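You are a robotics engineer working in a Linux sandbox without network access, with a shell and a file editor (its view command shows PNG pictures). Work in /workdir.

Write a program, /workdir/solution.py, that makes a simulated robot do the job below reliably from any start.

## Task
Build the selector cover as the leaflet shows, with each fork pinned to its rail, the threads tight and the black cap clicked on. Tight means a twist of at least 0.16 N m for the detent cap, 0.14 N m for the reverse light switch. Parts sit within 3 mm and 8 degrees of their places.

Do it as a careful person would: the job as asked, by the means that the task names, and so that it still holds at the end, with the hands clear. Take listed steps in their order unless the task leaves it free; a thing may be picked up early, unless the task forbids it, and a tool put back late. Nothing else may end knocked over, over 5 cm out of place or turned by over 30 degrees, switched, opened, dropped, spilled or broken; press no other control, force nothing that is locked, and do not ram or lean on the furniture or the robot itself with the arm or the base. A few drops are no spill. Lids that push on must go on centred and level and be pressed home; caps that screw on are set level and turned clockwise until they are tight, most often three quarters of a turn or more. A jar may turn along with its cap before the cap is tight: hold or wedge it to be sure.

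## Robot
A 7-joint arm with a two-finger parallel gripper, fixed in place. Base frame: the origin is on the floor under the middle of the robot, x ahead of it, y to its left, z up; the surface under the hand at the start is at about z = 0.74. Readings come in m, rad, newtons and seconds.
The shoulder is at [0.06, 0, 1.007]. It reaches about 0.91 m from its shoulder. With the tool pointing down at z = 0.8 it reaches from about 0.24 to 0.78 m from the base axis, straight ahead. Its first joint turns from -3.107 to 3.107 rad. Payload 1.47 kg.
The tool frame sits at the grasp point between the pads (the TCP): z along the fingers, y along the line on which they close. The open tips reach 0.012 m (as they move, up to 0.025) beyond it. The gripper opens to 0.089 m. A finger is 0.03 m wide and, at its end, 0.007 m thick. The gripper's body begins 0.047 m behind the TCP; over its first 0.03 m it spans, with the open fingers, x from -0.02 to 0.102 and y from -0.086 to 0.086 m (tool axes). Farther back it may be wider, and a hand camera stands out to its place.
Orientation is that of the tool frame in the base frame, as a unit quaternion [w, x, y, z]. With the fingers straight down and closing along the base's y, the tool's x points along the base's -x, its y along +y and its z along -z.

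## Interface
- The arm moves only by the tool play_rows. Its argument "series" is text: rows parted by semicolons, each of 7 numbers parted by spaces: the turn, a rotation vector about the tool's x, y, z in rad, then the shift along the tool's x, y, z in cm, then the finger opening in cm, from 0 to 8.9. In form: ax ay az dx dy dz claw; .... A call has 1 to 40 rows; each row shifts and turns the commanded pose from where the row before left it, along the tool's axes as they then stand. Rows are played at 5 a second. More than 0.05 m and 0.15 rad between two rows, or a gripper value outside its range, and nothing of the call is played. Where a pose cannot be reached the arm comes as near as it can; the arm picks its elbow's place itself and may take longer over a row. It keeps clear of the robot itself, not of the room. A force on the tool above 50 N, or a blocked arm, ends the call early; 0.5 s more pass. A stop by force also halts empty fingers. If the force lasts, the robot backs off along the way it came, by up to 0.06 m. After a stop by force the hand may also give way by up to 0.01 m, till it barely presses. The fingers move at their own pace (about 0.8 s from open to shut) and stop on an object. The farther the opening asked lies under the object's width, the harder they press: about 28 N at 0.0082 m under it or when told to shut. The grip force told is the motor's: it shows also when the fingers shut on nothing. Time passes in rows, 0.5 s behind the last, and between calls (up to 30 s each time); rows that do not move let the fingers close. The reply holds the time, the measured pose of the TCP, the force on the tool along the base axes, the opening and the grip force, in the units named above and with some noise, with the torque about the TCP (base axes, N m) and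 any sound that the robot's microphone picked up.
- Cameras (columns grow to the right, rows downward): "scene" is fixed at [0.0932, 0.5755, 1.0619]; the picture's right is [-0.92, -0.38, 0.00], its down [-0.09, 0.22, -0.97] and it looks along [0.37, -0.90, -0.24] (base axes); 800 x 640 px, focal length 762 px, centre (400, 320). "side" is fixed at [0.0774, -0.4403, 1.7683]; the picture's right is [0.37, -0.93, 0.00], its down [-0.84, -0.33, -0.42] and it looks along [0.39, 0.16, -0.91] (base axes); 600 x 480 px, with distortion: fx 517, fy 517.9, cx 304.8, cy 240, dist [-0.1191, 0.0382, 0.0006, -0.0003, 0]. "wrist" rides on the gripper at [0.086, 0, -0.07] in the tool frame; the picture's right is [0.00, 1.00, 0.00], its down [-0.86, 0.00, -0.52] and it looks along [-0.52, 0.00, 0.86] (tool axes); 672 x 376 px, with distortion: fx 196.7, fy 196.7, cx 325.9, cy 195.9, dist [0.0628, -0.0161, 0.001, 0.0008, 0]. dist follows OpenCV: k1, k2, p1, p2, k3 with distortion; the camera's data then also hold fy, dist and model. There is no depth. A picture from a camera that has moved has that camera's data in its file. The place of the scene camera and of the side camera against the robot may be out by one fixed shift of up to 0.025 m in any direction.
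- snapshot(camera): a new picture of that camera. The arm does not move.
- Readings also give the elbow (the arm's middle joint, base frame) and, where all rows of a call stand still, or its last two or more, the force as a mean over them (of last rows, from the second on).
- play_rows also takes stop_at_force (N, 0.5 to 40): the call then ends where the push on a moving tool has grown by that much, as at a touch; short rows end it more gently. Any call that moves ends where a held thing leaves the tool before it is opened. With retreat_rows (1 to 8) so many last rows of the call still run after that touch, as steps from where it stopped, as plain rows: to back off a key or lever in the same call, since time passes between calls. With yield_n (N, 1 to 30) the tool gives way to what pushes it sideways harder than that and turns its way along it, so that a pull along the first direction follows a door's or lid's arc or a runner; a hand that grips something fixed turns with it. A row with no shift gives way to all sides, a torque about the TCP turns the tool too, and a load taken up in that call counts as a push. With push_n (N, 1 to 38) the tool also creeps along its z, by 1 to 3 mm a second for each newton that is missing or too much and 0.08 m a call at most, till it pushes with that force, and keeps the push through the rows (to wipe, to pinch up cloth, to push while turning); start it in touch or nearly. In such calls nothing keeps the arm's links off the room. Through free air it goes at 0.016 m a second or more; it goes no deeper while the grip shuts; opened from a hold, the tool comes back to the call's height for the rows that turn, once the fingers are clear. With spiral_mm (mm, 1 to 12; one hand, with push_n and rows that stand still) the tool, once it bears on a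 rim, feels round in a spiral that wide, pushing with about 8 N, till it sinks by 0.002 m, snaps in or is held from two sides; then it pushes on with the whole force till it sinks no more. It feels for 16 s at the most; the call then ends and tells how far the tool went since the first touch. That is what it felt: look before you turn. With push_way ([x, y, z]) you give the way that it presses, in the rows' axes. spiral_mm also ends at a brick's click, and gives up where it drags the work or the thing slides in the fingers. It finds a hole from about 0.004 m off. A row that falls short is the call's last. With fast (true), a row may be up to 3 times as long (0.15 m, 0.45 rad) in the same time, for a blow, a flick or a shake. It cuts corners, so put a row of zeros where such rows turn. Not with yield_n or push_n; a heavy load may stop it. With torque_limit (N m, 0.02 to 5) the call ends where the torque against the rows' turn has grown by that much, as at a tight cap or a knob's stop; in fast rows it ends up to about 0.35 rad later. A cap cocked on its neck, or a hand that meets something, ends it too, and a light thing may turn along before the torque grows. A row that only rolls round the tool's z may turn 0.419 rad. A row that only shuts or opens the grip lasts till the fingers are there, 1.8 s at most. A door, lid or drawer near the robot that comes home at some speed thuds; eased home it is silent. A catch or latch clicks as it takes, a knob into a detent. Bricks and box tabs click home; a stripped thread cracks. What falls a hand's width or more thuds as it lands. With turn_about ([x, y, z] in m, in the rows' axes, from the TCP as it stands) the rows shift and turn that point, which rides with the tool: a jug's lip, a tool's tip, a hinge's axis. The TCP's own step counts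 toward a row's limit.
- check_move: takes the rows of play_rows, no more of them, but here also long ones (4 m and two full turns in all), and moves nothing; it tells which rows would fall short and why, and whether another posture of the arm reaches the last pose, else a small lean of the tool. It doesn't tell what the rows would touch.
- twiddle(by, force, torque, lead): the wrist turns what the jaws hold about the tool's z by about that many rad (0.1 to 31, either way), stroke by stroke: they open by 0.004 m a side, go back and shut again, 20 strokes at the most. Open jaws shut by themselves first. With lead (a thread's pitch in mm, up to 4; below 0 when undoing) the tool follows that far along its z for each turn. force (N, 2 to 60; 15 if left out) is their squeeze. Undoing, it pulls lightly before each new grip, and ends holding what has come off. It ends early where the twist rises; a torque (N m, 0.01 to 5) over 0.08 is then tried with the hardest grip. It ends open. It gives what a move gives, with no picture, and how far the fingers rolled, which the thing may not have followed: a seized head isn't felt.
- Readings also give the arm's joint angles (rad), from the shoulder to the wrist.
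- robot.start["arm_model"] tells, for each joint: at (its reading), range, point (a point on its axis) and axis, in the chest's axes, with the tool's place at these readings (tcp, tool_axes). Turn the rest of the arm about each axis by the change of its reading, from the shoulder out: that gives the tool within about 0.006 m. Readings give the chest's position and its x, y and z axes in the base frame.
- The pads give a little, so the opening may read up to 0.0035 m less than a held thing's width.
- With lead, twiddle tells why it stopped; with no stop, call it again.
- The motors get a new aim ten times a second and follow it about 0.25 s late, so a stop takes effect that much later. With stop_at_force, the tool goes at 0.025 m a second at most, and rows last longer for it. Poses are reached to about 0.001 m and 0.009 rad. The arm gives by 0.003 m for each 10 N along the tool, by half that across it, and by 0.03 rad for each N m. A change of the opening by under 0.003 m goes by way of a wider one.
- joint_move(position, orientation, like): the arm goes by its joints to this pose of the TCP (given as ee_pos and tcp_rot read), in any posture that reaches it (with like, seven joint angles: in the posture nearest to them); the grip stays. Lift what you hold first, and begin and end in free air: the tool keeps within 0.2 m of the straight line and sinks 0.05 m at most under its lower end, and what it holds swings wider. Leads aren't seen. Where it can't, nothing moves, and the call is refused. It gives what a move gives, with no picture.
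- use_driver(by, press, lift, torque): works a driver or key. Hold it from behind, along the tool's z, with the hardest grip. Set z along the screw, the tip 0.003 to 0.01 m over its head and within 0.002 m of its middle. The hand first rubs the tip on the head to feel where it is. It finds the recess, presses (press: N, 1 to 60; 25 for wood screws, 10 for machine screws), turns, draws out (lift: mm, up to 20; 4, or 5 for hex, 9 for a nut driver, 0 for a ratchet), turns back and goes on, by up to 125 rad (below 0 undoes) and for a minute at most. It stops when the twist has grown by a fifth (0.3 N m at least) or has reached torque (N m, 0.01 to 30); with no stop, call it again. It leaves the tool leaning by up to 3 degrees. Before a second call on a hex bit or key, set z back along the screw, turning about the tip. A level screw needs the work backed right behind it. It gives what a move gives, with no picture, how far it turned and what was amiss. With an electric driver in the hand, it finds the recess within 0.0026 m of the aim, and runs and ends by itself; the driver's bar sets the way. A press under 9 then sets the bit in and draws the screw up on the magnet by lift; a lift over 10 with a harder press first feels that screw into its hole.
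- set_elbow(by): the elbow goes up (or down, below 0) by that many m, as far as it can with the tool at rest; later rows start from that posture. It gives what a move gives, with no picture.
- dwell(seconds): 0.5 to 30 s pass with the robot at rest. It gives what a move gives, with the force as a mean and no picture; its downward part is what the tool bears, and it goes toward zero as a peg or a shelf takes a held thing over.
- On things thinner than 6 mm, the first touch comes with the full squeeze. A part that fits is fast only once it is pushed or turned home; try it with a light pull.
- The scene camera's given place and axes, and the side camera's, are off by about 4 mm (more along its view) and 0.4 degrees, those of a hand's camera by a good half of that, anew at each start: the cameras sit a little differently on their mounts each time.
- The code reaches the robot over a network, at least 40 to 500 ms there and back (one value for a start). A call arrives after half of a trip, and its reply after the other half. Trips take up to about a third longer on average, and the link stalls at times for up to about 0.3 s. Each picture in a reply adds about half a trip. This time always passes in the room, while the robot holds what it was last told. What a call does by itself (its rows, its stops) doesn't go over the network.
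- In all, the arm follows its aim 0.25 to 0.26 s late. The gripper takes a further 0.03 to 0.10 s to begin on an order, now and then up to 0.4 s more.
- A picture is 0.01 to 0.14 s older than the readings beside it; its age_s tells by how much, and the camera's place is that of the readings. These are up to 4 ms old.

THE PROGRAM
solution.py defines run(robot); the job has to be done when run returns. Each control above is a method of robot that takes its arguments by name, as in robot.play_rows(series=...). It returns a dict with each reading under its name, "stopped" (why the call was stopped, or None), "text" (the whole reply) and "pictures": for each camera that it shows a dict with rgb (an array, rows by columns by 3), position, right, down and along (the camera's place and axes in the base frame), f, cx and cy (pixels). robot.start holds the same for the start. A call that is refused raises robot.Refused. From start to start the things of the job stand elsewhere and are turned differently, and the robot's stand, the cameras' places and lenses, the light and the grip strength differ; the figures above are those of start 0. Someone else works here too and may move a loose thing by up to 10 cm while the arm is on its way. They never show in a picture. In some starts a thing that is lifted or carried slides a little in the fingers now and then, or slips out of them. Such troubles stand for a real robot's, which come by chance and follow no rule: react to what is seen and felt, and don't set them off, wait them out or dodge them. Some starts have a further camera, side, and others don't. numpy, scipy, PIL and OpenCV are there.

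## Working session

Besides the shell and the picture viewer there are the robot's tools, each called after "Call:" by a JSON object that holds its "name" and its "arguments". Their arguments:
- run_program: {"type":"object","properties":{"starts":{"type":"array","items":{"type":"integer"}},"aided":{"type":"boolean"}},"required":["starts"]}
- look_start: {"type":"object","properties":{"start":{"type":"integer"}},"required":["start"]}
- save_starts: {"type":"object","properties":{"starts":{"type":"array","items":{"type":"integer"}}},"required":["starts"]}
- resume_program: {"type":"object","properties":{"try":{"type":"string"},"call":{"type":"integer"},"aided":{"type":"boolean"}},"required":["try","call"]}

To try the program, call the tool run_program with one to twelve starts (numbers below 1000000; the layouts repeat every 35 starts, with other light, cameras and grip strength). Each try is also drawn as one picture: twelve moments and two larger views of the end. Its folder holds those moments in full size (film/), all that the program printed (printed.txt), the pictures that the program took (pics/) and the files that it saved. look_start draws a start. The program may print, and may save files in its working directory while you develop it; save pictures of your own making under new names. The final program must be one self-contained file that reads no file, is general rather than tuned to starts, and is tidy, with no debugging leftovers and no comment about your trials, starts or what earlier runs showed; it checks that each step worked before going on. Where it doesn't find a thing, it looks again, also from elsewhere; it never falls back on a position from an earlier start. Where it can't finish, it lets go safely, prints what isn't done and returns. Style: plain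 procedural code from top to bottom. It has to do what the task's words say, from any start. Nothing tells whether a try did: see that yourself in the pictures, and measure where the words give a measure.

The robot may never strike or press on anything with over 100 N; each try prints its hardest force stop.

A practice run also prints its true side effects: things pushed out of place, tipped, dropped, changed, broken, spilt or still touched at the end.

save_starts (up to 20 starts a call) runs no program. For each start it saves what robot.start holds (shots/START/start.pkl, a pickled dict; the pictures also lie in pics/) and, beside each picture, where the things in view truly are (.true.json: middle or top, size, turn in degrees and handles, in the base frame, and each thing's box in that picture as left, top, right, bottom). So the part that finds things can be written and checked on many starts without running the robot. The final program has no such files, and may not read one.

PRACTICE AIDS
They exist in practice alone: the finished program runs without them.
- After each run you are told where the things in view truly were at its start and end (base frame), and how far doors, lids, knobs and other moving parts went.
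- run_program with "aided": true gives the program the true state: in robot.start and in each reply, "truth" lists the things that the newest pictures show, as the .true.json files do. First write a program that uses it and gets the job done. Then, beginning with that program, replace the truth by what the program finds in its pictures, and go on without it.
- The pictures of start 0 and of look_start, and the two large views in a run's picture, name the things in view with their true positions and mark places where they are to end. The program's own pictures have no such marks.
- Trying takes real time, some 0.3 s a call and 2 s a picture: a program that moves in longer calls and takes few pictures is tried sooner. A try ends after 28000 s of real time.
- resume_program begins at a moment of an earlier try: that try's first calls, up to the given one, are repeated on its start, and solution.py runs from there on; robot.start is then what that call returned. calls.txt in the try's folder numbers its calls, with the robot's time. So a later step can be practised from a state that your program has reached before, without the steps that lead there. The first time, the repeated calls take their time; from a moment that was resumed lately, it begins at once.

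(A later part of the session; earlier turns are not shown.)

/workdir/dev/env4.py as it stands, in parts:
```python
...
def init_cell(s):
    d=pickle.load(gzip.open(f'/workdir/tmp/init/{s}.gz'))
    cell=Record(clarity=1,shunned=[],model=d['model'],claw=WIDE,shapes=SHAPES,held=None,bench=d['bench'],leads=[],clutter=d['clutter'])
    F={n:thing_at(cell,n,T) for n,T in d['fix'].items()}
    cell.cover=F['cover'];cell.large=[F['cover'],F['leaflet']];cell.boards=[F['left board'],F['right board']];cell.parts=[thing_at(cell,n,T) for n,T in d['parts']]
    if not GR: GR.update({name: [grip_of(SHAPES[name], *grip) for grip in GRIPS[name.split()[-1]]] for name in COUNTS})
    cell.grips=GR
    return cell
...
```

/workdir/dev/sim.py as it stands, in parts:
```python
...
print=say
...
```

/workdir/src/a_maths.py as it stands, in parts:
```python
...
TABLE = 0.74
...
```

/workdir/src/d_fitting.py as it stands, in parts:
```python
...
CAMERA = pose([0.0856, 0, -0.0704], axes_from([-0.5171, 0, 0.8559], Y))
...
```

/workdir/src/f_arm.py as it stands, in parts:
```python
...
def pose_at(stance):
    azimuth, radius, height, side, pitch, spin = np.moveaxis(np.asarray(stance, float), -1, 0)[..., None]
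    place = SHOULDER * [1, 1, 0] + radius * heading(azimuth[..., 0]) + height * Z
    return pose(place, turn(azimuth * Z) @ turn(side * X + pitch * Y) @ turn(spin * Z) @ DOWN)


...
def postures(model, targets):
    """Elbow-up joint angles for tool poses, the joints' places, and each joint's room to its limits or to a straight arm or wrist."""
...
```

```bash
cd /workdir && cat src/e_finding.py
```

```text
# ---------------------------------------------------------------- finding things

WOOD, GREY, BLACK, GOLD, RED, BLUE, GREEN = range(7)
SHOWS_AS = {'grey': (0.4, 1, 0.6, 0, 0, 0.1, 0), 'steel': (0.6, 1, 0.6, 0.1, 0, 0.1, 0),
            'black': (0.1, 0.5, 1, 0, 0, 0.1, 0), 'gold': (0.3, 0.1, 0.2, 1, 0, 0, 0),
            'red': (0, 0, 0, 0, 1, 0, 0), 'navy': (0.1, 0.2, 0.3, 0, 0, 1, 0), 'green': (0, 0, 0.1, 0, 0, 0, 1)}
COUNTS = {'pin': 2, 'switch': 1, 'spring': 2, 'cap': 2, 'big fork': 1, 'interlock': 1,
          'rail': 2, 'small fork': 1, 'breather': 1, 'plunger': 2}
UNSURE = 101
CORNER, SIDE = np.array([-0.9, -1.0, 0]), 2000


def logs_of(view):
    return np.log(cv2.GaussianBlur(np.float32(view.rgb), (0, 0), 0.7) + 4)


def tones_of(view):
    """The tone of each pixel, with the wood of the bench as the measure of light and colour cast."""
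    if not hasattr(view, 'tones'):
        logs = logs_of(view)
        warm, green, light = np.moveaxis(logs @ np.float32([[1, -0.5, 0.33], [0, 1, 0.33], [-1, -0.5, 0.33]]), -1, 0)
        wood, level = (abs(warm - 0.58) < 0.25) & (abs(green - 0.11) < 0.05) & (light > 4.4), 5.0
        if wood.mean() > 0.05:
            warm, green, level = warm - np.median(warm[wood]) + 0.56, green - np.median(green[wood]) + 0.09, np.median(light[wood])
        tests = {GREEN: (green > 0.2) & (logs[..., 1] > logs[..., 0] + 0.2), RED: (green < -0.15) & (warm > 0.3),
                 BLUE: warm < -0.2, GOLD: green > 0.16, BLACK: light < level - 0.85, GREY: warm < 0.22}
        view.tones = np.uint8(np.select(list(tests.values()), list(tests), WOOD))
    return view.tones


def backdrop_of(cell, view):
    """What each pixel would show without the parts: 0 the bench, 1 a board's face, 2 something else, 3 something blue."""
    backdrop, back = np.zeros_like(view.free), inverse(eye_of(cell, view))
    ground = apply(back @ cell.bench, np.stack(np.meshgrid(np.arange(-0.8, 0.8, 0.02), np.arange(-0.5, 0.001, 0.02), 0), -1))
    draw(view, backdrop, ground.reshape(-1, 3), 2)
    for thing in cell.boards + cell.large:
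        for k, piece in enumerate(thing.shape.solids):
            draw(view, backdrop, apply(back @ thing.pose, piece.corners), 2 + (piece.paint == 'blue' or thing.name == 'leaflet'))
            if k == 0 and 'board' in thing.name:
                draw(view, backdrop, apply(back @ thing.pose, piece.corners[piece.corners[:, 2] > 0]), 1)
    grown = cv2.dilate(np.where(view.free, backdrop, 3), np.ones((5, 5)))
    return np.where(grown > 1, grown, backdrop)


def cues_of(cell, view):
    """For each pixel: its tone, how far it stands out from the backdrop, and the direction of the edge there."""
    if not hasattr(view, 'cues'):
        logs, tones, backdrop = logs_of(view), tones_of(view), backdrop_of(cell, view)
        odd = np.where((tones >= GOLD) & ((tones != BLUE) | (backdrop < 3)), 1, UNSURE / 255)
        for surface, tone in enumerate((WOOD, GREY)):
            plain = np.dstack([logs, np.ones_like(logs[..., 0])]) * ((backdrop == surface) & (tones == tone))[..., None]
            plain = cv2.GaussianBlur(cv2.resize(plain, None, fx=1 / 8, fy=1 / 8, interpolation=cv2.INTER_AREA), (0, 0), 3)
            ground = cv2.resize(plain[..., :3] / (plain[..., 3:] + 1e-9), tones.shape[::-1])
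            apart = np.linalg.norm(logs - ground, axis=2) + 0.2 * (tones != tone)
            odd = np.where(backdrop == surface, np.clip((apart - 0.2) / 0.3, 0, 1), odd)
        dx, dy = (cv2.Sobel(logs, cv2.CV_32F, *order) for order in ((1, 0), (0, 1)))
        doubled = np.stack([(dx * dx - dy * dy).sum(2), (2 * dx * dy).sum(2)], -1)
        doubled = cv2.GaussianBlur(doubled / (np.linalg.norm(doubled, axis=2, keepdims=True) + 0.4), (0, 0), 1.2)
        doubled[backdrop > 1] *= 0.5
        view.cues = np.uint8(np.dstack([tones, 255 * odd, 127 + 127 * doubled]).round())
    return view.cues


def grid(step):
    """Points over the whole bench plane, rows along y and columns along x."""
    ticks = np.arange(step / 2, SIDE, step) * MM
    return CORNER + np.stack(np.broadcast_arrays(ticks, ticks[:, None], TABLE), -1)


def heights_of(things):
    """A map in cells of 1 mm of how high the things stand over the bench (mm)."""
    heights = np.zeros((SIDE, SIDE), np.uint16)
    pieces = [(apply(thing.pose, piece.corners) - CORNER - TABLE * Z) / MM for thing in things for piece in thing.shape.solids]
    for corners in sorted(pieces, key=lambda corners: corners[:, 2].max()):
        outline = cv2.convexHull(np.int32(8 * corners[:, :2] - 4))
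        cv2.fillConvexPoly(heights, outline, max(1, round(corners[:, 2].max())), shift=3)
    return heights


def height_at(heights, points):
    """The map's height under the points, in the base frame."""
    return TABLE + MM * sample(heights, (points[..., :2] - CORNER[:2]) / MM - 0.5, False)


def widened(heights, by):
    return cv2.dilate(heights, cv2.getStructuringElement(cv2.MORPH_ELLIPSE, (2 * by + 1, 2 * by + 1)))


def tone_plan(cell, views, height=0.005):
    """A plan of the bench in cells of 5 mm: for each tone, the share of the views that show it there."""
    points = grid(5).reshape(-1, 3) + height * Z
    votes = np.zeros((7, len(points)), np.float32)
    for view in views:
        far = np.linalg.norm(points - view.stated[:3, 3], axis=1)
        index = np.flatnonzero(far < 2 * (view.stated[2, 3] - TABLE))
        index = index[in_sight(cell, view, points[index], [])]
        tones = sample(tones_of(view), pixels_of(cell, view, points[index]), False)
        votes[tones, index] += far[index] ** -4
    return (votes / (votes.sum(0) + 1e-6)).reshape(7, SIDE // 5, SIDE // 5)


def likely_spots(plan, shape, depth, count):
    """Poses at which a large thing's tones, with wood around them, match the plan best.

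    Only what lies before y = `depth` in the thing's own frame is compared.
    """
    outline = shape.corners[ConvexHull(shape.corners[:, :2]).vertices]
    ring = np.vstack([np.linspace(a, b, int(np.linalg.norm(b - a) / 0.005) + 1) + 0.012 * unit(np.cross(b - a, Z))
                      for a, b in zip(outline, np.roll(outline, -1, 0))])
    tops = {tone: shape.skin[(shape.skin[:, 1, 2] > 0.3) & (shape.paints == paint), 0] for tone, paint in ((GREY, 'grey'), (BLUE, 'blue'))}
    probes = {tone: points[points[:, 1] < depth] for tone, points in {WOOD: ring, **tops}.items() if len(points)}
    bins, places, peaks = np.arange(-47.5, 48) * 0.005, grid(5), []
    for yaw in np.arange(0, 360, 5) * DEG:
        match = 0
        for tone, points in probes.items():
            x, y, _ = turn(yaw * Z) @ points.T
            match += cv2.filter2D(plan[tone], -1, np.histogram2d(y, x, bins)[0] / len(points))
        peak = (match == cv2.dilate(match, np.ones((15, 15)))) & (match > 0.7 * match.max())
        peaks += [(value / len(probes), pose(place, turn(yaw * Z))) for value, place in zip(match[peak], places[peak])]
    return distinct(peaks, count, 0.04, 0.3)


def distinct(rated, count, shift, angle):
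    """The best of pairs of merit and pose, no two of them alike."""
    merits, poses, kept = np.array([merit for merit, _ in rated], float), np.array([T for _, T in rated]), []
    while len(kept) < count and np.isfinite(merits).any():
        merit, T = rated[merits.argmax()]
        kept.append((merit, T))
        near = np.linalg.norm(poses[:, :3, 3] - T[:3, 3], axis=1) < shift
        merits[near & (np.sum(poses[:, :3, :3] * T[:3, :3], (1, 2)) > 1 + 2 * np.cos(angle))] = -np.inf
    return kept


def thing_at(cell, name, T):
    return Record(name=name, shape=cell.shapes[name], pose=T, placed=False, merit=0, misses=0, twist=0)


def middle_of(thing):
    return apply(thing.pose, thing.shape.middle)


def nearest_views(cell, views, point, count, things=()):
    near = sorted(views, key=lambda view: np.linalg.norm(view.stated[:3, 3] - point))
    return list(islice((view for view in near if in_sight(cell, view, point[None], things)[0]), count))


def find_fixture(cell, views, plan, name, count):
    """Finds the cover, a board or the leaflet; returns None where nothing fits."""
    found = []
    for match, T in likely_spots(plan, cell.shapes[name], 0.025 if name == 'leaflet' else 1, count):
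        thing = thing_at(cell, name, T)
        support = fit(cell, nearest_views(cell, views, T[:3, 3], 4), thing, spread(10, 0, 3, 0), reaches=(8, 6, 4, 3, 2, 1.5))
        thing.merit = support * match
        if thing.merit > 0.25:
            found.append(thing)
    return max(found, key=lambda thing: thing.merit, default=None)


def best_views(cell, views, points, things, count=4):
    """For each view, the points of which it is one of the nearest clear views."""
    far = np.array([np.linalg.norm(points - view.stated[:3, 3], axis=1) for view in views], np.float32)
    for view, row, near in zip(views, far, far <= np.minimum(np.sort(far, 0)[:2 * count][-1], 0.5)):
        near[near] = in_sight(cell, view, points[near], things)
        row[~near] = np.inf
    return np.isfinite(far) & (far <= np.sort(far, 0)[:count][-1])


def odd_patches(cell, views, places, things):
    """Small groups of the places over which something stands out that is none of the things, the largest first.

    Each has its nearest views, and for each paint the spots in space at which it shows.
    """
    table, masks, found = np.array(list(SHOWS_AS.values())).T, [view.free.copy() for view in views], []
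    for view, mask in zip(views, masks):
        for thing in [thing for thing in things if thing.name in COUNTS]:
            for piece in thing.shape.solids:
                draw(view, mask, apply(inverse(eye_of(cell, view)) @ thing.pose, piece.corners), 0)
    for height in (0.006, 0.016, 0.028):
        points = places + height * Z
        chosen = best_views(cell, views, points, things)
        votes, paints = np.zeros(len(places)), np.zeros((len(places), len(SHOWS_AS)))
        for view, mask, index in zip(views, masks, chosen):
            pixels = pixels_of(cell, view, points[index])
            (tone, seen), free = sample(cues_of(cell, view), pixels, False).T[:2], sample(cv2.erode(mask, np.ones((7, 7))), pixels, False)
            votes[index] += np.select([seen > UNSURE, seen < UNSURE], [free, -1.5])
            paints[index] += table[tone]
        found.append((places[votes > 1], points[votes > 1], (paints / np.maximum(chosen.sum(0), 1)[:, None])[votes > 1]))
    (places, points, paints), patches = map(np.concatenate, zip(*found)), []
    _, numbers, sizes = np.unique(places[:, :2] // 0.024, axis=0, return_inverse=True, return_counts=True)
    for inside in (numbers == number for number in np.argsort(-sizes) if sizes[number] > 3):
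        near = nearest_views(cell, views, points[inside].mean(0), 3, things)
        spots = {paint: points[inside & (shows > (0.55 if paint == 'black' else 0.45))] for paint, shows in zip(SHOWS_AS, paints.T)}
        if len(near) > 1:
            patches.append(Record(places=np.unique(places[inside], axis=0), views=near, spots=spots))
    return patches


def rests_of(name):
    """The usual ways in which a part rests, as turns about its x and its y."""
    rests = [(-1, 0), (-1, 90), (-5, 0), (5, 0)] if name == 'rail' else [(0, 0)] if 'fork' in name else [(0, 0), (90, 0)]
    return [turn(pitch * DEG * X) @ turn(roll * DEG * Y) for pitch, roll in rests]


def lookalikes(thing):
    """Other poses in which the part would fill nearly the same space."""
    if thing.name == 'rail':
        hinge, head = unit(np.cross(thing.pose[:3, 1], Z)), apply(thing.pose, -0.012 * Y)
        return [turned(thing.pose, pitch * DEG * hinge, head) @ pose(0 * Y, turn(roll * Y)) for pitch in (0, 4, 8) for roll in (0, np.pi / 2)][1:]
    turns = {'cap': [X * np.pi], 'plunger': [X * np.pi],
             'breather': [X * np.pi, X * np.pi / 2, -X * np.pi / 2, Y * np.pi / 2, -Y * np.pi / 2]}.get(thing.name, [])
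    about = 0.016 * Z if thing.name == 'plunger' else thing.shape.middle
    return [thing.pose @ turned(pose(), vector, about) for vector in turns]


def cues_near(cell, view, pixels, moves):
    """The cues at each of the pixels, moved on by each of the moves."""
    height, width = view.free.shape
    starts = np.int32(pixels[:, 0].clip(0, width - 1) + 0.5) + width * np.int32(pixels[:, 1].clip(0, height - 1) + 0.5)
    return cues_of(cell, view).view(np.uint32).take(starts[:, None] + moves, mode='clip')[..., None].view(np.uint8)


def moves_of(cell, view, point, shifts):
    """By how many pixels, counted row by row, each of the shifts moves a point."""
    return np.int32((pixels_of(cell, view, point + shifts) - pixels_of(cell, view, point)).round() @ [1, view.free.shape[1]])


def paint_match(cell, views, shape, poses, shifts):
    """How well the views show a shape's paints, for each pose moved by each small shift."""
    spots, middle = np.random.default_rng(0).permutation(len(shape.skin))[:30], apply(poses.mean(0), shape.middle)
    core = (shape.skin[spots, 0] - 0.0015 * shape.skin[spots, 1]) @ poses[:, :3, :3].transpose(0, 2, 1) + poses[:, None, :3, 3]
    tables, sums = np.uint16(10 * np.array([SHOWS_AS[paint] for paint in shape.paints[spots]])), 0
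    for view in views:
        moves = moves_of(cell, view, middle, shifts)
        for pixels, table in zip(pixels_of(cell, view, core).transpose(1, 0, 2), tables):
            cues = cues_near(cell, view, pixels, moves)
            sums += table.take(cues[..., 0]) * (cues[..., 1] + np.float32(85))
    return sums / (3400 * len(spots) * len(views))


def edge_match(cell, views, shape, poses, shifts):
    """How well the views show a shape's edges, for each pose moved by each small shift."""
    index = np.random.default_rng(0).permutation(len(shape.edges))[:450 if shape.smooth.mean() > 0.3 else 180]
    place, stretch, *faces = shape.edges[index].transpose(1, 0, 2)
    middle, edges, outline = apply(poses.mean(0), shape.middle), 0, 5
    for view in views:
        seen = inverse(eye_of(cell, view)) @ poses
        starts, ends = (points @ seen[:, :3, :3].transpose(0, 2, 1) + seen[:, None, :3, 3] for points in (place, place + stretch))
        one, other = (inverse(seen)[:, :3, 3] @ normal.T > np.sum(place * normal, 1) for normal in faces)
        k, e = np.nonzero(np.where(shape.smooth[index], one != other, one | other))
        here, ahead = project(view, starts[k, e]), project(view, ends[k, e])
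        (u, v), length = unit(ahead - here).T, sample(view.free, here, False) * np.minimum(np.linalg.norm(ahead - here, axis=1), 3)
        cues = cues_near(cell, view, here, moves_of(cell, view, middle, shifts))
        for channel, weight in ((2, v * v - u * u), (3, -2 * u * v)):
            sums = sparse.csr_array((np.float32(weight * length / 127), (k, np.arange(len(k)))), (len(poses), len(k)))
            edges += sums @ (cues[..., channel] - np.float32(127))
        outline += np.bincount(k, length, len(poses))[:, None]
    return edges / outline


def match(cell, views, shape, poses, shifts, floor=0.0):
    """Each pose at its best shift, with its merit; `floor` gives the paints a say where the edges are still off."""
    merits = np.sqrt(paint_match(cell, views, shape, poses, shifts)) * (floor + edge_match(cell, views, shape, poses, shifts))
    return merits.max(1), shifted(poses, shifts[merits.argmax(1)])


def mark_of(cell, name):
    """The paint by which a part is best told, and a spot that has it."""
    shape = cell.shapes[name]
    paint, spot = {'rail': ('black', (0, -12, 0)), 'pin': ('red', (0, 0, 29)), 'switch': ('green', (0, 0, 27))}.get(
        name, (shape.paints[0], (0, 0, 12) if 'fork' in name else shape.middle / MM))
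    return paint, np.array(spot) * MM


def jiggled(cell, views, shape, poses, step, count, floor=0.0):
    """For each pose the best of small shifts and turns, with its merit."""
    shifts, turns = np.random.default_rng(len(poses)).normal(0, step, (2, count, 3)) * (np.arange(count) > 0)[:, None]
    swings = pose(shape.middle, turn(1.5 * turns / shape.radius)) @ pose(-shape.middle)
    merits, tried = match(cell, views, shape, (np.array(poses)[:, None] @ swings).reshape(-1, 4, 4), shifts, floor)
    best = merits.reshape(-1, count).argmax(1) + count * np.arange(len(poses))
    return list(zip(merits[best], tried[best]))


def usual_poses(cell, name, patches):
    """Tries a part's rests, turned every way, on each patch that shows its paint; returns poses with their merit."""
    shape, rated, (paint, spot) = cell.shapes[name], [], mark_of(cell, name)
    for rest in rests_of(name):
        corners = (shape.corners - spot) @ rest.T
        upright = name in round_pieces() and rest[2, 2] == 1
        count = (12 if name == 'switch' else 1) if upright else int(np.clip(2 * np.pi * abs(corners[:, :2]).max() / 0.005, 16, 110))
        axes = turn(np.outer(np.arange(count) * 2 * np.pi / count, Z)) @ rest
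        for patch in [patch for patch in patches if len(patch.spots[paint])]:
            middle = patch.places.mean(0)
            merits, poses = match(cell, patch.views, shape, pose(middle - axes @ spot - corners[:, 2].min() * Z, axes), patch.places - middle)
            rated += [(merits[k], poses[k]) for k in np.argsort(-merits)[:4]]
    return rated


def any_poses(cell, name, patches):
    """Tries a part turned anyhow on the patches that show most of its paint; returns poses with their merit."""
    shape, rated, (paint, spot) = cell.shapes[name], [], mark_of(cell, name)
    axes = Rotation.random(300 if name in round_pieces() else 4000 if name == 'rail' else 1500, 0).as_matrix()
    axes = axes_from(axes[..., 2], X) if name in round_pieces() else axes
    lowest = (axes[:, 2] @ (shape.corners - spot).T).min(1)
    axes, lowest = axes[lowest > -0.06], lowest[lowest > -0.06]
    for patch in sorted(patches, key=lambda patch: -len(patch.spots[paint]))[:4]:
        spots = patch.spots[paint][::1 + len(patch.spots[paint]) // 100]
        if len(spots) > 2:
            middle = spots.mean(0)
            poses = pose(middle - axes @ spot, axes)
            merits = paint_match(cell, patch.views, shape, poses, spots - middle) * (spots[:, 2] + lowest[:, None] > TABLE - 0.006)
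            best = list(zip(merits.max(1), shifted(poses, (spots - middle)[merits.argmax(1)])))
            for step, count, floor in ((0.004, 40, 0.5), (0.003, 20, 0.25), (0.002, 10, 0.1), (0.0015, 5, 0)):
                best = jiggled(cell, patch.views, shape, [T for _, T in distinct(best, count, 0.008, 0.4)], step, 16, floor)
            rated += best
    return rated


def weigh(cell, views, thing, others, play):
    """Fits a part to its nearest views and rates it; `merit` is 0.45 or more where it is right."""
    near = nearest_views(cell, views, middle_of(thing), 4, others)
    thing.merit = thing.evidence = 0
    support = fit(cell, near, thing, play, others, reaches=(4, 3, 2, 1.5)) if len(near) > 1 else 0
    if support:
        thing.merit = support * np.sqrt(paint_match(cell, near, thing.shape, thing.pose[None], np.zeros((1, 3))).item())
        thing.evidence = (support - 0.3) * thing.outline / len(near)
    return thing.merit


def best_twin(cell, views, thing, others, play):
    """Weighs a part, and returns it or the lookalike of it that the views bear out better."""
    if weigh(cell, views, thing, others, play) < 0.3:
        return thing
    twins = [Record(**vars(thing) | {'pose': T}) for T in lookalikes(thing)]
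    twins = [twin for twin in twins if weigh(cell, views, twin, others, play) > 0.8 * thing.merit]
    return unsunk(cell, views, stood_up(cell, views, max([thing] + twins, key=lambda twin: twin.evidence), others), others)


def depth_in_boards(cell, points, pieces):
    """How deep the deepest of the points lies in some pieces of the boards; the first piece is the plate."""
    return max(depth_in(board.shape, apply(inverse(board.pose), points))[:, pieces].max() for board in cell.boards)


def stood_up(cell, views, thing, others):
    """The part standing squarely on the bench or a board, if it is in a holder or the views bear that out nearly as well."""
    axis = thing.pose[:3, 2] * np.sign(thing.pose[2, 2])
    T = turned(thing.pose, unit(np.cross(axis, Z)) * np.arccos(min(axis[2], 1)), middle_of(thing))
    low = apply(T, thing.shape.corners)[:, 2].min() - TABLE
    sink = min(low, low - 0.01, key=abs)
    if thing.name == 'rail' or axis[2] < np.cos(25 * DEG) or abs(sink) > 0.003:
        return thing
    square = Record(**vars(thing) | {'pose': shifted(T, -sink * Z)})
    if thing.name == 'spring' and depth_in_boards(cell, middle_of(square)[None], slice(1, None)) > -0.007:
        return square
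    return square if weigh(cell, views, square, others, spread(1.5, 0, 3, 0)) > 0.87 * thing.merit else thing


def unsunk(cell, views, thing, others):
    """The part, fitted again on top of the bench or a board if it seems to have sunk into it."""
    corners = apply(thing.pose, thing.shape.corners)
    sunk = max(TABLE - corners[:, 2].min(), depth_in_boards(cell, corners, 0))
    if sunk > 0.0012:
        thing.pose = shifted(thing.pose, sunk * Z)
        weigh(cell, views, thing, others, spread(2, 1, 5, 0))
    return thing


def overlap(one, other):
    """Whether a good share of the smaller of two things lies within the other, or hard by it."""
    small, large = sorted((one, other), key=lambda thing: thing.shape.radius)
    points = apply(inverse(large.pose) @ small.pose, small.shape.skin[::5, 0])
    return np.mean(depth_in(large.shape, points).max(1) > -0.001) > 0.3


def fits_of(cell, views, name, rated, others):
    """Fits a part to the best of the rated poses that other things leave free."""
    shape, better = cell.shapes[name], []
    for _, T in distinct(rated, 24, 0.01, 0.5):
        near = nearest_views(cell, views, apply(T, shape.middle), 3, others)
        if near and not any(overlap(thing_at(cell, name, T), other) for other in others):
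            better += jiggled(cell, near, shape, [T], 0.0018, 40)
    return [best_twin(cell, views, thing_at(cell, name, T), others, spread(3, 12)) for _, T in distinct(better, 5, 0.008, 0.5)]


def find_parts(cell, views, places, wanted, others, fits=()):
    """Finds as many of the wanted parts (a list of names) on the places as it can; also returns the patches left over."""
    wanted, found, fits = list(wanted), [], list(fits)
    places = np.column_stack([places[:, :2], np.maximum(places[:, 2], height_at(heights_of([cell.cover]), places))])
    for search, least in ((usual_poses, 0.5), (any_poses, 0.5), (None, 0.38)):
        if search:
            known = widened(heights_of([thing for thing in others + found if thing is not cell.cover]), 4)
            patches = odd_patches(cell, views, places[height_at(known, places) <= places[:, 2]], others + found)
        for name in [name for name in COUNTS if name in wanted]:
            if search:
                fits += fits_of(cell, views, name, search(cell, name, patches), others + found)
            for thing in sorted(fits, key=lambda thing: -thing.merit):
                if thing.name == name and name in wanted and thing.merit > least and not any(overlap(thing, other) for other in found):
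                    wanted.remove(name)
                    found.append(thing)
            taken = widened(heights_of(found), 6)
            patches = [patch for patch in patches if np.mean(height_at(taken, patch.places) > TABLE) < 0.8]
        places = np.vstack([places[:0]] + [patch.places for patch in patches])
    return found, patches


def find_bench(cell, views):
    """The bench's frame: on its front edge between the boards, with y toward the back."""
    (left, right), depths, edges = [board.pose[:3, 3] for board in cell.boards], np.arange(-0.3, -0.12, 0.002), []
    for yaw in bearing(right - left) + np.arange(-8, 8.1, 0.5) * DEG:
        frame, steps = pose((left + right) / 2, turn(yaw * Z)), 0
        points = apply(frame, np.stack(np.meshgrid(np.arange(-0.4, 0.4, 0.01), depths, 0), -1)[:, :, 0])
        for view in views:
            pixels = pixels_of(cell, view, points)
            free = sample(view.free, pixels, False)
            steps += np.sum(np.diff(np.log(sample(view.rgb, pixels)[..., 0] + 4.0), axis=0) * free[1:] * free[:-1], 1)
        edges.append((steps.max(), frame @ pose((depths[steps.argmax()] + 0.001) * Y)))
    return max(edges, key=lambda edge: edge[0])[1]


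def map_bench(cell, views):
    """Where parts may lie (points on the bench and the boards), and a height map of the bulky things and walls around them."""
    covered = height_at(widened(heights_of(cell.boards + cell.large), 3), grid(5)) > TABLE
    along, depth, _ = np.moveaxis(apply(inverse(cell.bench), grid(5)), -1, 0)
    bulky = (np.minimum(tone_plan(cell, views), tone_plan(cell, views, 0.05))[WOOD] < 0.5) & ~covered & (depth > 0.08)
    bulky = cv2.morphologyEx(np.uint8(bulky), cv2.MORPH_OPEN, cv2.getStructuringElement(cv2.MORPH_ELLIPSE, (21, 21)))
    clutter = cv2.resize(np.uint16(np.where((abs(along) > 0.69) | (depth > 0.67), 500, 70 * bulky)), (SIDE, SIDE), interpolation=cv2.INTER_NEAREST)
    places = grid(3).reshape(-1, 3)
    along, depth, _ = apply(inverse(cell.bench), places).T
    places = places[(abs(along) < 0.57) & (depth > -0.012) & (depth < 0.52) & (height_at(widened(clutter, 12), places) == TABLE)]
    over, near = (height_at(widened(heights_of(cell.boards), by), places) > TABLE for by in (0, 12))
    return np.vstack([places[~over], places[near] + 0.01 * Z]), clutter
```

```bash
cd /workdir && diff tmp/src_bak6/e_finding.py src/e_finding.py; diff tmp/src_bak6/d_fitting.py src/d_fitting.py; diff tmp/src_bak6/h_looking.py src/h_looking.py; cat tmp/mock1.txt
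```

```text
337c337,342
<     return stood_up(cell, views, max([thing] + twins, key=lambda twin: twin.evidence), others)
---
>     return unsunk(cell, views, stood_up(cell, views, max([thing] + twins, key=lambda twin: twin.evidence), others), others)
> 
> 
> def depth_in_boards(cell, points, pieces):
>     """How deep the deepest of the points lies in some pieces of the boards; the first piece is the plate."""
>     return max(depth_in(board.shape, apply(inverse(board.pose), points))[:, pieces].max() for board in cell.boards)
341c346
<     """The part standing squarely on the bench or a board, if the views bear that out nearly as well."""
---
>     """The part standing squarely on the bench or a board, if it is in a holder or the views bear that out nearly as well."""
348a354,355
>     if thing.name == 'spring' and depth_in_boards(cell, middle_of(square)[None], slice(1, None)) > -0.007:
>         return square
349a357,366
> 
> 
> def unsunk(cell, views, thing, others):
>     """The part, fitted again on top of the bench or a board if it seems to have sunk into it."""
>     corners = apply(thing.pose, thing.shape.corners)
>     sunk = max(TABLE - corners[:, 2].min(), depth_in_boards(cell, corners, 0))
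>     if sunk > 0.0012:
>         thing.pose = shifted(thing.pose, sunk * Z)
>         weigh(cell, views, thing, others, spread(2, 1, 5, 0))
>     return thing
155a156,159
> def on_cover(cell, part):
>     return np.all(abs(apply(inverse(cell.cover.pose), middle_of(part))) < (0.115, 0.075, 1))
> 
> 
157c161,163
<     return sorted((part for part in cell.parts if part.name == name and not part.placed), key=lambda part: part.misses - part.merit)
---
>     """The loose parts of a kind, in the order in which to take them."""
>     parts = [part for part in cell.parts if part.name == name and not part.placed]
>     return sorted(parts, key=lambda part: (not on_cover(cell, part), part.misses - part.merit))
12 ok calls 615 t 73 {'pick_up': 23} 
     SLIP big fork(t90 r0.51) x1 
     big fork: the big fork slipped out of the fingers x1 
     SLIP pin(t90 r0.52) x1 
     pin: the pin slipped out of the fingers x2 
     SLIP pin(t90 r0.62) x1 
     NOROUTE [ 0.14  0.6   0.83  0.59 -0.87  0.6 ] [ 0.51  0.48  0.84 -0.52 -0.07  1.71] ['lower_in', 'line_up'] x2 
     pin: there is no clear way for the arm x2
13 FAIL calls 310 t 78 {'pick_up': 12, 'dislodge': 17, 'shove_of': 15} 
     HIT rail ['carry_out', 'bring', 'g', 'pick_up'] x1 
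     SLIP rail(t179 r0.67) x1 
     rail: the rail slipped out of the fingers x1 
     SLIP pin(t90 r0.58) x1 
     pin: the pin slipped out of the fingers x1 
     pin: there is no way to grip the pin x14 
     Stopped: the pin could not be fitted. Not done: pin, interlock, plunger, plunger, spring, spring, cap, cap, switch, breather. x1
14 FAIL calls 87 t 259 {'dislodge': 14, 'shove_of': 14} 
     big fork: there is no way to grip the big fork x14 
     Stopped: the big fork could not be fitted. Not done: big fork, small fork, rail, rail, pin, pin, interlock, plunger, plunger, spring, spring, cap, cap x1
15 FAIL calls 119 t 148 {'pick_up': 1, 'dislodge': 16, 'shove_of': 16} 
     SLIP big fork(t129 r0.45) x1 
     big fork: the big fork slipped out of the fingers x1 
     big fork: there is no way to grip the big fork x14 
     Stopped: the big fork could not be fitted. Not done: big fork, small fork, rail, rail, pin, pin, interlock, plunger, plunger, spring, spring, cap, cap x1
16 ok calls 661 t 215 {'pick_up': 26, 'dislodge': 2} 
     SLIP big fork(t0 r0.54) x1 
     big fork: the big fork slipped out of the fingers x1 
     SLIP pin(t180 r0.30) x1 
     pin: the pin slipped out of the fingers x2 
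     SLIP pin(t78 r0.44) x1 
     SLIP breather(t90 r0.57) x1 
     breather: the breather slipped out of the fingers x1
17 ok calls 527 t 84 {'pick_up': 17}
18 ok calls 576 t 114 {'pick_up': 23, 'dislodge': 1} 
     SLIP pin(t90 r0.50) x1 
     pin: the pin slipped out of the fingers x2 
     SLIP pin(t78 r0.43) x1 
     NOROUTE [ 0.2   0.41  0.83  0.61 -0.58  0.8 ] [ 0.52  0.53  0.84 -0.47 -0.23  2.03] ['lower_in', 'line_up'] x2 
     pin: there is no clear way for the arm x1 
     SLIP cap(t91 r0.62) x1 
     cap: the cap slipped out of the fingers x1 
     cap: there is no clear way for the arm x1
19 ok calls 576 t 85 {'pick_up': 20, 'dislodge': 1} 
     SLIP interlock(t90 r0.50) x1 
     interlock: the interlock slipped out of the fingers x1
20 ok calls 511 t 46 {'pick_up': 16, 'dislodge': 1}
21 ok calls 541 t 54 {'pick_up': 18, 'dislodge': 1} 
     SLIP cap(t91 r0.52) x1 
     cap: the cap slipped out of the fingers x1
22 FAIL calls 404 t 130 {'pick_up': 2, 'dislodge': 44, 'shove_of': 44} 
     SLIP small fork(t134 r0.64) x1 
     small fork: the small fork slipped out of the fingers x1 
     Stopped: the small fork could not be fitted. Not done: small fork, rail, rail, pin, pin, interlock, plunger, plunger, spring, spring, cap, cap, switch x1
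23 ok calls 616 t 59 {'pick_up': 21, 'dislodge': 3} 
     SLIP small fork(t0 r0.54) x1 
     small fork: the small fork slipped out of the fingers x1 
     SLIP rail(t90 r0.51) x1 
     rail: the rail slipped out of the fingers x2 
     SLIP rail(t179 r0.39) x1
24 ok calls 608 t 90 {'pick_up': 22, 'dislodge': 1} 
     SLIP small fork(t0 r0.61) x1 
     small fork: the small fork slipped out of the fingers x1 
     SLIP rail(t179 r0.58) x1 
     rail: the rail slipped out of the fingers x1 
     SLIP cap(t91 r0.24) x1 
     cap: the cap slipped out of the fingers x2 
     SLIP cap(t180 r0.30) x1
25 FAIL calls 246 t 31 {'pick_up': 7, 'dislodge': 15, 'shove_of': 14} 
     SLIP pin(t90 r0.61) x1 
     pin: the pin slipped out of the fingers x1 
     pin: there is no way to grip the pin x14 
     Stopped: the pin could not be fitted. Not done: pin, interlock, plunger, plunger, spring, spring, cap, cap, switch, breather. x1
26 ok calls 636 t 82 {'pick_up': 23, 'dislodge': 1} 
     SLIP pin(t78 r0.51) x1 
     pin: the pin slipped out of the fingers x1 
     SLIP plunger(t90 r0.43) x1 
     plunger: the plunger slipped out of the fingers x1 
     SLIP switch(t90 r0.63) x1 
     switch: the switch slipped out of the fingers x1
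27 ok calls 594 t 52 {'pick_up': 21} 
     SLIP plunger(t90 r0.78) x1 
     plunger: the plunger slipped out of the fingers x1 
     NOROUTE [ 0.64  0.51  0.83  0.53 -0.61  0.71] [ 1.16  0.6   0.88 -0.78 -0.13  1.73] ['lower_in', 'line_up'] x2 
     cap: there is no clear way for the arm x2
```

```bash
cd /workdir && diff tmp/src_bak6/f_arm.py src/f_arm.py; diff tmp/src_bak6/g_moving.py src/g_moving.py; grep -h -A1 "survey$" runs/031_start*/log.txt | cut -c1-120; echo; grep -h -A1 "survey$" runs/036_start*/log.txt | cut -c1-150; cat dev/env4.py
```

```text
46c46
<     """Elbow-up joint angles for tool poses, the joints' places, and the room left to the arm's limits (rad)."""
---
>     """Elbow-up joint angles for tool poses, the joints' places, and each joint's room to its limits or to a straight arm or wrist."""
59,60c59,61
<     room = np.minimum(np.minimum(joints - low, high - joints).min(1) - 0.1, joints[:, 3] - 0.55)
<     return joints, places, np.where(np.linalg.norm(miss, axis=1) < 0.001, room, -1)
---
>     low[[3, 5]] = 0.45, 0.2
>     room = np.minimum(joints - low, high - joints) - 0.1
>     return joints, places, np.where(np.linalg.norm(miss, axis=1, keepdims=True) < 0.001, room, -1)
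31,32c31,32
< def arm_room(cell, chart, poses):
<     """The room that each pose leaves to the joints' limits; below 0 where the arm cannot take it or would hit something."""
---
> def arm_room(cell, chart, poses, joints=7):
>     """The room that each pose leaves to the limits of the first joints; -1 where the arm cannot take it or would hit something."""
38c38
<     return np.where((points[..., 2] > height_at(chart.wide, points)).all((1, 2)), room, -1)
---
>     return np.where((points[..., 2] > height_at(chart.wide, points)).all((1, 2)), room[:, :joints].min(1), -1)
67,68c67,68
<         room = arm_room(cell, chart, pose_at(np.vstack(legs)))
<         if room.min() > min(-0.08, max(room[0], -0.5) - 0.01):
---
>         room = arm_room(cell, chart, pose_at(np.vstack(legs)), 6)
>         if room[np.argmax(room > -0.08):].min() > -0.08:
27 54 16  survey
84 131 34  survey -> missing [] leads 22 mem 316
--
33 62 16  survey
81 129 36  survey -> missing [] leads 31 mem 317
--
32 57 15  survey
90 127 35  survey -> missing [] leads 24 mem 325
--
34 58 16  survey
82 121 35  survey -> missing [] leads 30 mem 282
--
34 62 21  survey
86 126 39  survey -> missing [] leads 38 mem 327
--
23 45 16  survey
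72 104 32  survey -> missing [] leads 29 mem 297
--
35 58 17  survey
96 130 34  survey -> missing [] leads 19 mem 327
--
44 45 16  survey
47 54 16   NOROUTE [-0.16  0.33  1.09  0.   -0.   -2.98] [-0.85  0.26  0.84  0.   -0.   -0.  ]
--
27 56 17  survey
79 124 33  survey -> missing [] leads 21 mem 309
--
31 62 17  survey
79 132 34  survey -> missing [] leads 26 mem 319

34 63 22  survey
42 79 35  survey -> missing ['pin', 'switch', 'spring', 'spring', 'cap', 'big fork', 'interlock', 'rail', 'rail', 'plunger'] leads 28 mem 251
--
27 59 21  survey
53 98 35  survey -> missing ['spring', 'cap', 'rail', 'breather'] leads 11 mem 262
--
29 61 21  survey
55 102 46  survey -> missing ['spring', 'cap', 'cap', 'rail', 'plunger'] leads 19 mem 274
--
34 62 20  survey
42 78 32  survey -> missing ['pin', 'pin', 'switch', 'spring', 'cap', 'cap', 'rail', 'rail', 'small fork', 'plunger', 'plunger'] leads 18 mem 242
--
23 54 20  survey
43 87 39  survey -> missing ['cap', 'rail', 'small fork', 'plunger'] leads 19 mem 257
--
33 75 20  survey
55 115 31  survey -> missing ['pin', 'switch', 'spring', 'big fork', 'rail', 'rail', 'small fork', 'breather'] leads 19 mem 258
--
28 60 19  survey
36 77 33  survey -> missing ['pin', 'spring', 'spring', 'cap', 'interlock', 'rail', 'rail', 'small fork', 'breather', 'plunger'] leads 13 mem 242
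--
34 67 21  survey
56 108 42  survey -> missing ['pin', 'cap', 'rail', 'rail', 'small fork', 'plunger'] leads 23 mem 284
--
35 63 20  survey
62 100 40  survey -> missing ['pin', 'pin', 'switch', 'rail', 'rail', 'plunger'] leads 28 mem 258
--
25 52 20  survey
39 77 37  survey -> missing ['pin', 'switch', 'spring', 'cap', 'big fork', 'interlock', 'rail', 'small fork', 'plunger', 'plunger'] leads 22 mem 259
--
30 55 20  survey
50 86 35  survey -> missing ['spring', 'spring', 'cap', 'big fork', 'rail', 'small fork', 'breather', 'plunger'] leads 8 mem 251
--
28 53 21  survey
46 78 34  survey -> missing ['pin', 'switch', 'spring', 'cap', 'rail', 'plunger', 'plunger'] leads 16 mem 254
exec(open('/workdir/dev/env3.py').read())
def plan_cell(s):
    d=pickle.load(gzip.open(f'/workdir/tmp/cells/{s}.gz'))
    cell=Record(clarity=1,shunned=[],model=d['model'],claw=WIDE,mount=d['mount'],shapes=SHAPES,held=None,parts=[],bench=d['bench'],leads=[],clutter=d['clutter'])
    F={n:thing_at(cell,n,T) for n,T in d['fix'].items()}
    cell.cover=F['cover'];cell.large=[F['cover'],F['leaflet']];cell.boards=[F['left board'],F['right board']]
    for n,T,m in pickle.load(open(f'/workdir/tmp/found/{s}.pkl','rb')):
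        cell.parts.append(thing_at(cell,n,T));cell.parts[-1].merit=m
    if not GR: GR.update({name: [grip_of(SHAPES[name], *grip) for grip in GRIPS[name.split()[-1]]] for name in COUNTS})
    cell.grips=GR
    return cell
def tiltof(T): return np.arccos(np.clip(T[2,2],-1,1))/DEG
def rad(p): return np.linalg.norm((middle_of(p)-SHOULDER)[:2])
def desc(p): return '%s(t%.0f r%.2f)'%(p.name,tiltof(p.pose),rad(p))
def init_cell(s):
    d=pickle.load(gzip.open(f'/workdir/tmp/init/{s}.gz'))
    cell=Record(clarity=1,shunned=[],model=d['model'],claw=WIDE,shapes=SHAPES,held=None,bench=d['bench'],leads=[],clutter=d['clutter'])
    F={n:thing_at(cell,n,T) for n,T in d['fix'].items()}
    cell.cover=F['cover'];cell.large=[F['cover'],F['leaflet']];cell.boards=[F['left board'],F['right board']];cell.parts=[thing_at(cell,n,T) for n,T in d['parts']]
    if not GR: GR.update({name: [grip_of(SHAPES[name], *grip) for grip in GRIPS[name.split()[-1]]] for name in COUNTS})
    cell.grips=GR
    return cell
def mapview(cell,part,half=70,scale=4):
    H=np.maximum(cell.clutter,heights_of(cell.boards+cell.large+[p for p in cell.parts if p is not part]));img=cv2.cvtColor(np.uint8(np.clip(H*6.,0,255)),cv2.COLOR_GRAY2BGR)
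    img[heights_of([part])>0]=(0,0,255);c=((middle_of(part)-CORNER)[:2]/MM).astype(int)
    return cv2.resize(img[c[1]-half:c[1]+half,c[0]-half:c[0]+half][::-1],None,fx=scale,fy=scale,interpolation=cv2.INTER_NEAREST)
```

```bash
cd /workdir && pkill -f dev/sim.py; cat > tmp/q.py <<'E'
exec(open('/workdir/dev/env4.py').read())
np.set_printoptions(precision=2,suppress=True,linewidth=200)
c=init_cell(10);print(np.array(c.model['range']).T)
for r,p in ((0.35, 0), (0.46, 0.25), (0.6, 0.45), (0.74, 0.55)):
    for h in (0.1,0.15,0.2):
        T=pose_at([(0,r,TABLE+h,0,-p,0)]);T[:,:2,3]-=(T[:,:3,:3]@CAMERA[:3,3])[:,:2]
        j,_,room=postures(c.model,T);print(r,p,h,j[0],room[0].min())
print()
for r in (0.4,0.6,0.75,0.82):
  for p in (0,0.4,0.8,1.1):
    for s in (0,0.3,0.6):
        T=pose_at([(0,r,TABLE+0.03,s,-p,0)])
        j,_,room=postures(c.model,T);print(r,p,s,j[0],'%.2f'%room[0].min())
E
python tmp/q.py; tail -n 30 tmp/mock1.txt | cut -c1-150
```

```text
[[-3.05 -2.02 -3.05 -0.05 -3.05 -1.66 -3.05]
 [ 3.05  2.06  3.05  3.16  3.05  3.11  3.05]]
0.35 0 0.1 [-0.   -0.52  0.    2.92 -0.    0.74  0.  ] 0.13844815361649906
0.35 0 0.15 [-0.   -0.65  0.    2.84 -0.    0.95  0.  ] 0.2200579095933893
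0.35 0 0.2 [-0.   -0.72  0.    2.73 -0.    1.13  0.  ] 0.32799583333721805
0.46 0.25 0.1 [-0.   -0.15  0.    2.71 -0.    0.33  0.  ] 0.029116794075551483
0.46 0.25 0.15 [-0.   -0.29  0.    2.66 -0.    0.52  0.  ] 0.2184386798880397
0.46 0.25 0.2 [-0.   -0.39  0.    2.59 -0.    0.7   0.  ] 0.39584507259776147
0.6 0.45 0.1 [-0.    0.27 -0.    2.31 -0.    0.12  0.  ] -0.18046406905500545
0.6 0.45 0.15 [-0.    0.15 -0.    2.28 -0.    0.26  0.  ] -0.041261304209352784
0.6 0.45 0.2 [-0.    0.06 -0.    2.23 -0.    0.4   0.  ] 0.10147117594740332
0.74 0.55 0.1 [-0.    0.65 -0.    1.74  0.    0.2   0.  ] -0.09841111939720965
0.74 0.55 0.15 [-0.    0.56 -0.    1.72  0.    0.31  0.  ] 0.005358238083323058
0.74 0.55 0.2 [-0.    0.49 -0.    1.68  0.    0.42  0.  ] 0.11801201262016744

0.4 0 0 [-0.    0.17 -0.    2.51 -0.    0.47  0.  ] 0.17
0.4 0 0.3 [-0.16  0.2   0.06  2.46  0.54  0.59 -0.57] 0.29
0.4 0 0.6 [-0.31  0.29  0.06  2.36  0.8   0.84 -0.9 ] 0.54
0.4 0.4 0 [ 0.    0.14 -0.    2.81 -0.   -0.21  0.  ] -0.51
0.4 0.4 0.3 [-0.15  0.13  0.15  2.6   1.58  0.27 -1.52] -0.03
0.4 0.4 0.6 [-0.3   0.19  0.06  2.56  1.45  0.66 -1.55] 0.36
0.4 0.8 0 [-0.    0.5   0.    2.91  0.   -1.07 -0.  ] -1.37
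0.4 0.8 0.3 [-0.07  0.12 -0.04  2.72  2.47  0.6  -2.52] -1.00
0.4 0.8 0.6 [-0.29  0.22 -0.04  2.69  2.03  0.89 -2.25] 0.37
0.4 1.1 0 [-0.    0.91  0.    2.8  -0.   -1.67 -0.  ] -1.97
0.4 1.1 0.3 [ 0.06  0.02 -0.11  2.59  2.79  0.38 -2.76] -1.00
0.4 1.1 0.6 [-0.29  0.29 -0.1   2.8   2.26  1.22 -2.58] -1.00
0.6 0 0 [-0.    0.68 -0.    1.67  0.    0.79 -0.  ] 0.49
0.6 0 0.3 [-0.16  0.71  0.09  1.63  0.32  0.86 -0.31] 0.56
0.6 0 0.6 [-0.31  0.79  0.16  1.55  0.57  1.01 -0.55] 0.71
0.6 0.4 0 [-0.    0.55 -0.    2.08  0.    0.11  0.  ] -0.19
0.6 0.4 0.3 [-0.36  0.6   0.36  2.02  0.62  0.22 -0.69] -0.08
0.6 0.4 0.6 [-0.49  0.66  0.39  1.91  0.97  0.52 -1.05] 0.22
0.6 0.8 0 [ 0.    0.66 -0.    2.27 -0.   -0.59  0.  ] -0.89
0.6 0.8 0.3 [-0.96  1.03  1.04  2.23  0.41 -0.51 -0.98] -0.81
0.6 0.8 0.6 [-0.79  0.76  0.72  1.99  1.82  0.34 -2.1 ] 0.04
0.6 1.1 0 [ 0.    0.88 -0.    2.24  0.   -1.07  0.  ] -1.37
0.6 1.1 0.3 [-1.    1.29  0.95  2.26 -0.16 -0.84 -0.8 ] -1.14
0.6 1.1 0.6 [-0.64  0.72  0.46  2.1   2.24  0.79 -2.54] -1.00
0.75 0 0 [-0.    1.45  0.    0.27 -0.    1.42  0.  ] -1.00
0.75 0 0.3 [-0.11  1.46  0.14  0.27  0.15  1.44 -0.11] -1.00
0.75 0 0.6 [-0.21  1.5   0.26  0.27  0.29  1.48 -0.21] -1.00
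0.75 0.4 0 [-0.    0.97  0.    1.3   0.    0.47 -0.  ] 0.17
0.75 0.4 0.3 [-0.19  1.01  0.2   1.25  0.33  0.54 -0.37] 0.24
0.75 0.4 0.6 [-0.32  1.11  0.32  1.13  0.59  0.73 -0.62] 0.43
0.75 0.8 0 [-0.    0.95 -0.    1.62  0.   -0.23  0.  ] -0.53
0.75 0.8 0.3 [-0.49  1.08  0.66  1.58  0.34 -0.14 -0.72] -0.44
0.75 0.8 0.6 [-0.65  1.18  0.83  1.46  0.81  0.15 -1.26] -0.15
0.75 1.1 0 [ 0.    1.09 -0.    1.62  0.   -0.68  0.  ] -0.98
0.75 1.1 0.3 [-0.68  1.36  0.89  1.64 -0.13 -0.52 -0.67] -0.82
0.75 1.1 0.6 [-0.92  1.68  1.32  1.6   0.28 -0.21 -1.41] -0.51
0.82 0 0 [-0.    1.43  0.    0.23 -0.    1.45  0.  ] -1.00
0.82 0 0.3 [-0.09  1.44  0.12  0.23  0.11  1.46 -0.08] -1.00
0.82 0 0.6 [-0.18  1.46  0.23  0.23  0.23  1.48 -0.16] -1.00
0.82 0.4 0 [-0.    1.48  0.    0.36 -0.    0.91  0.  ] -1.00
0.82 0.4 0.3 [-0.11  1.49  0.23  0.36  0.13  0.94 -0.2 ] -1.00
0.82 0.4 0.6 [-0.21  1.52  0.42  0.35  0.27  1.02 -0.37] -1.00
0.82 0.8 0 [-0.    1.18  0.    1.17  0.   -0.    0.  ] -0.30
0.82 0.8 0.3 [-0.29  1.24  0.48  1.13  0.29  0.09 -0.58] -0.21
0.82 0.8 0.6 [-0.4   1.34  0.66  0.99  0.62  0.35 -0.96] 0.05
0.82 1.1 0 [-0.    1.29 -0.    1.2   0.   -0.45  0.  ] -0.75
0.82 1.1 0.3 [-0.5   1.48  0.88  1.22 -0.11 -0.31 -0.67] -0.61
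0.82 1.1 0.6 [-0.65  1.65  1.26  1.16  0.3  -0.01 -1.32] -0.31
     SLIP small fork(t0 r0.54) x1 
     small fork: the small fork slipped out of the fingers x1 
     SLIP rail(t90 r0.51) x1 
     rail: the rail slipped out of the fingers x2 
     SLIP rail(t179 r0.39) x1
24 ok calls 608 t 90 {'pick_up': 22, 'dislodge': 1} 
     SLIP small fork(t0 r0.61) x1 
     small fork: the small fork slipped out of the fingers x1 
     SLIP rail(t179 r0.58) x1 
     rail: the rail slipped out of the fingers x1 
     SLIP cap(t91 r0.24) x1 
     cap: the cap slipped out of the fingers x2 
     SLIP cap(t180 r0.30) x1
25 FAIL calls 246 t 31 {'pick_up': 7, 'dislodge': 15, 'shove_of': 14} 
     SLIP pin(t90 r0.61) x1 
     pin: the pin slipped out of the fingers x1 
     pin: there is no way to grip the pin x14 
     Stopped: the pin could not be fitted. Not done: pin, interlock, plunger, plunger, spring, spring, cap, cap, switch, breather. x1
26 ok calls 636 t 82 {'pick_up': 23, 'dislodge': 1} 
     SLIP pin(t78 r0.51) x1 
     pin: the pin slipped out of the fingers x1 
     SLIP plunger(t90 r0.43) x1 
     plunger: the plunger slipped out of the fingers x1 
     SLIP switch(t90 r0.63) x1 
     switch: the switch slipped out of the fingers x1
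27 ok calls 594 t 52 {'pick_up': 21} 
     SLIP plunger(t90 r0.78) x1 
     plunger: the plunger slipped out of the fingers x1 
     NOROUTE [ 0.64  0.51  0.83  0.53 -0.61  0.71] [ 1.16  0.6   0.88 -0.78 -0.13  1.73] ['lower_in', 'line_up'] x2 
     cap: there is no clear way for the arm x2
```

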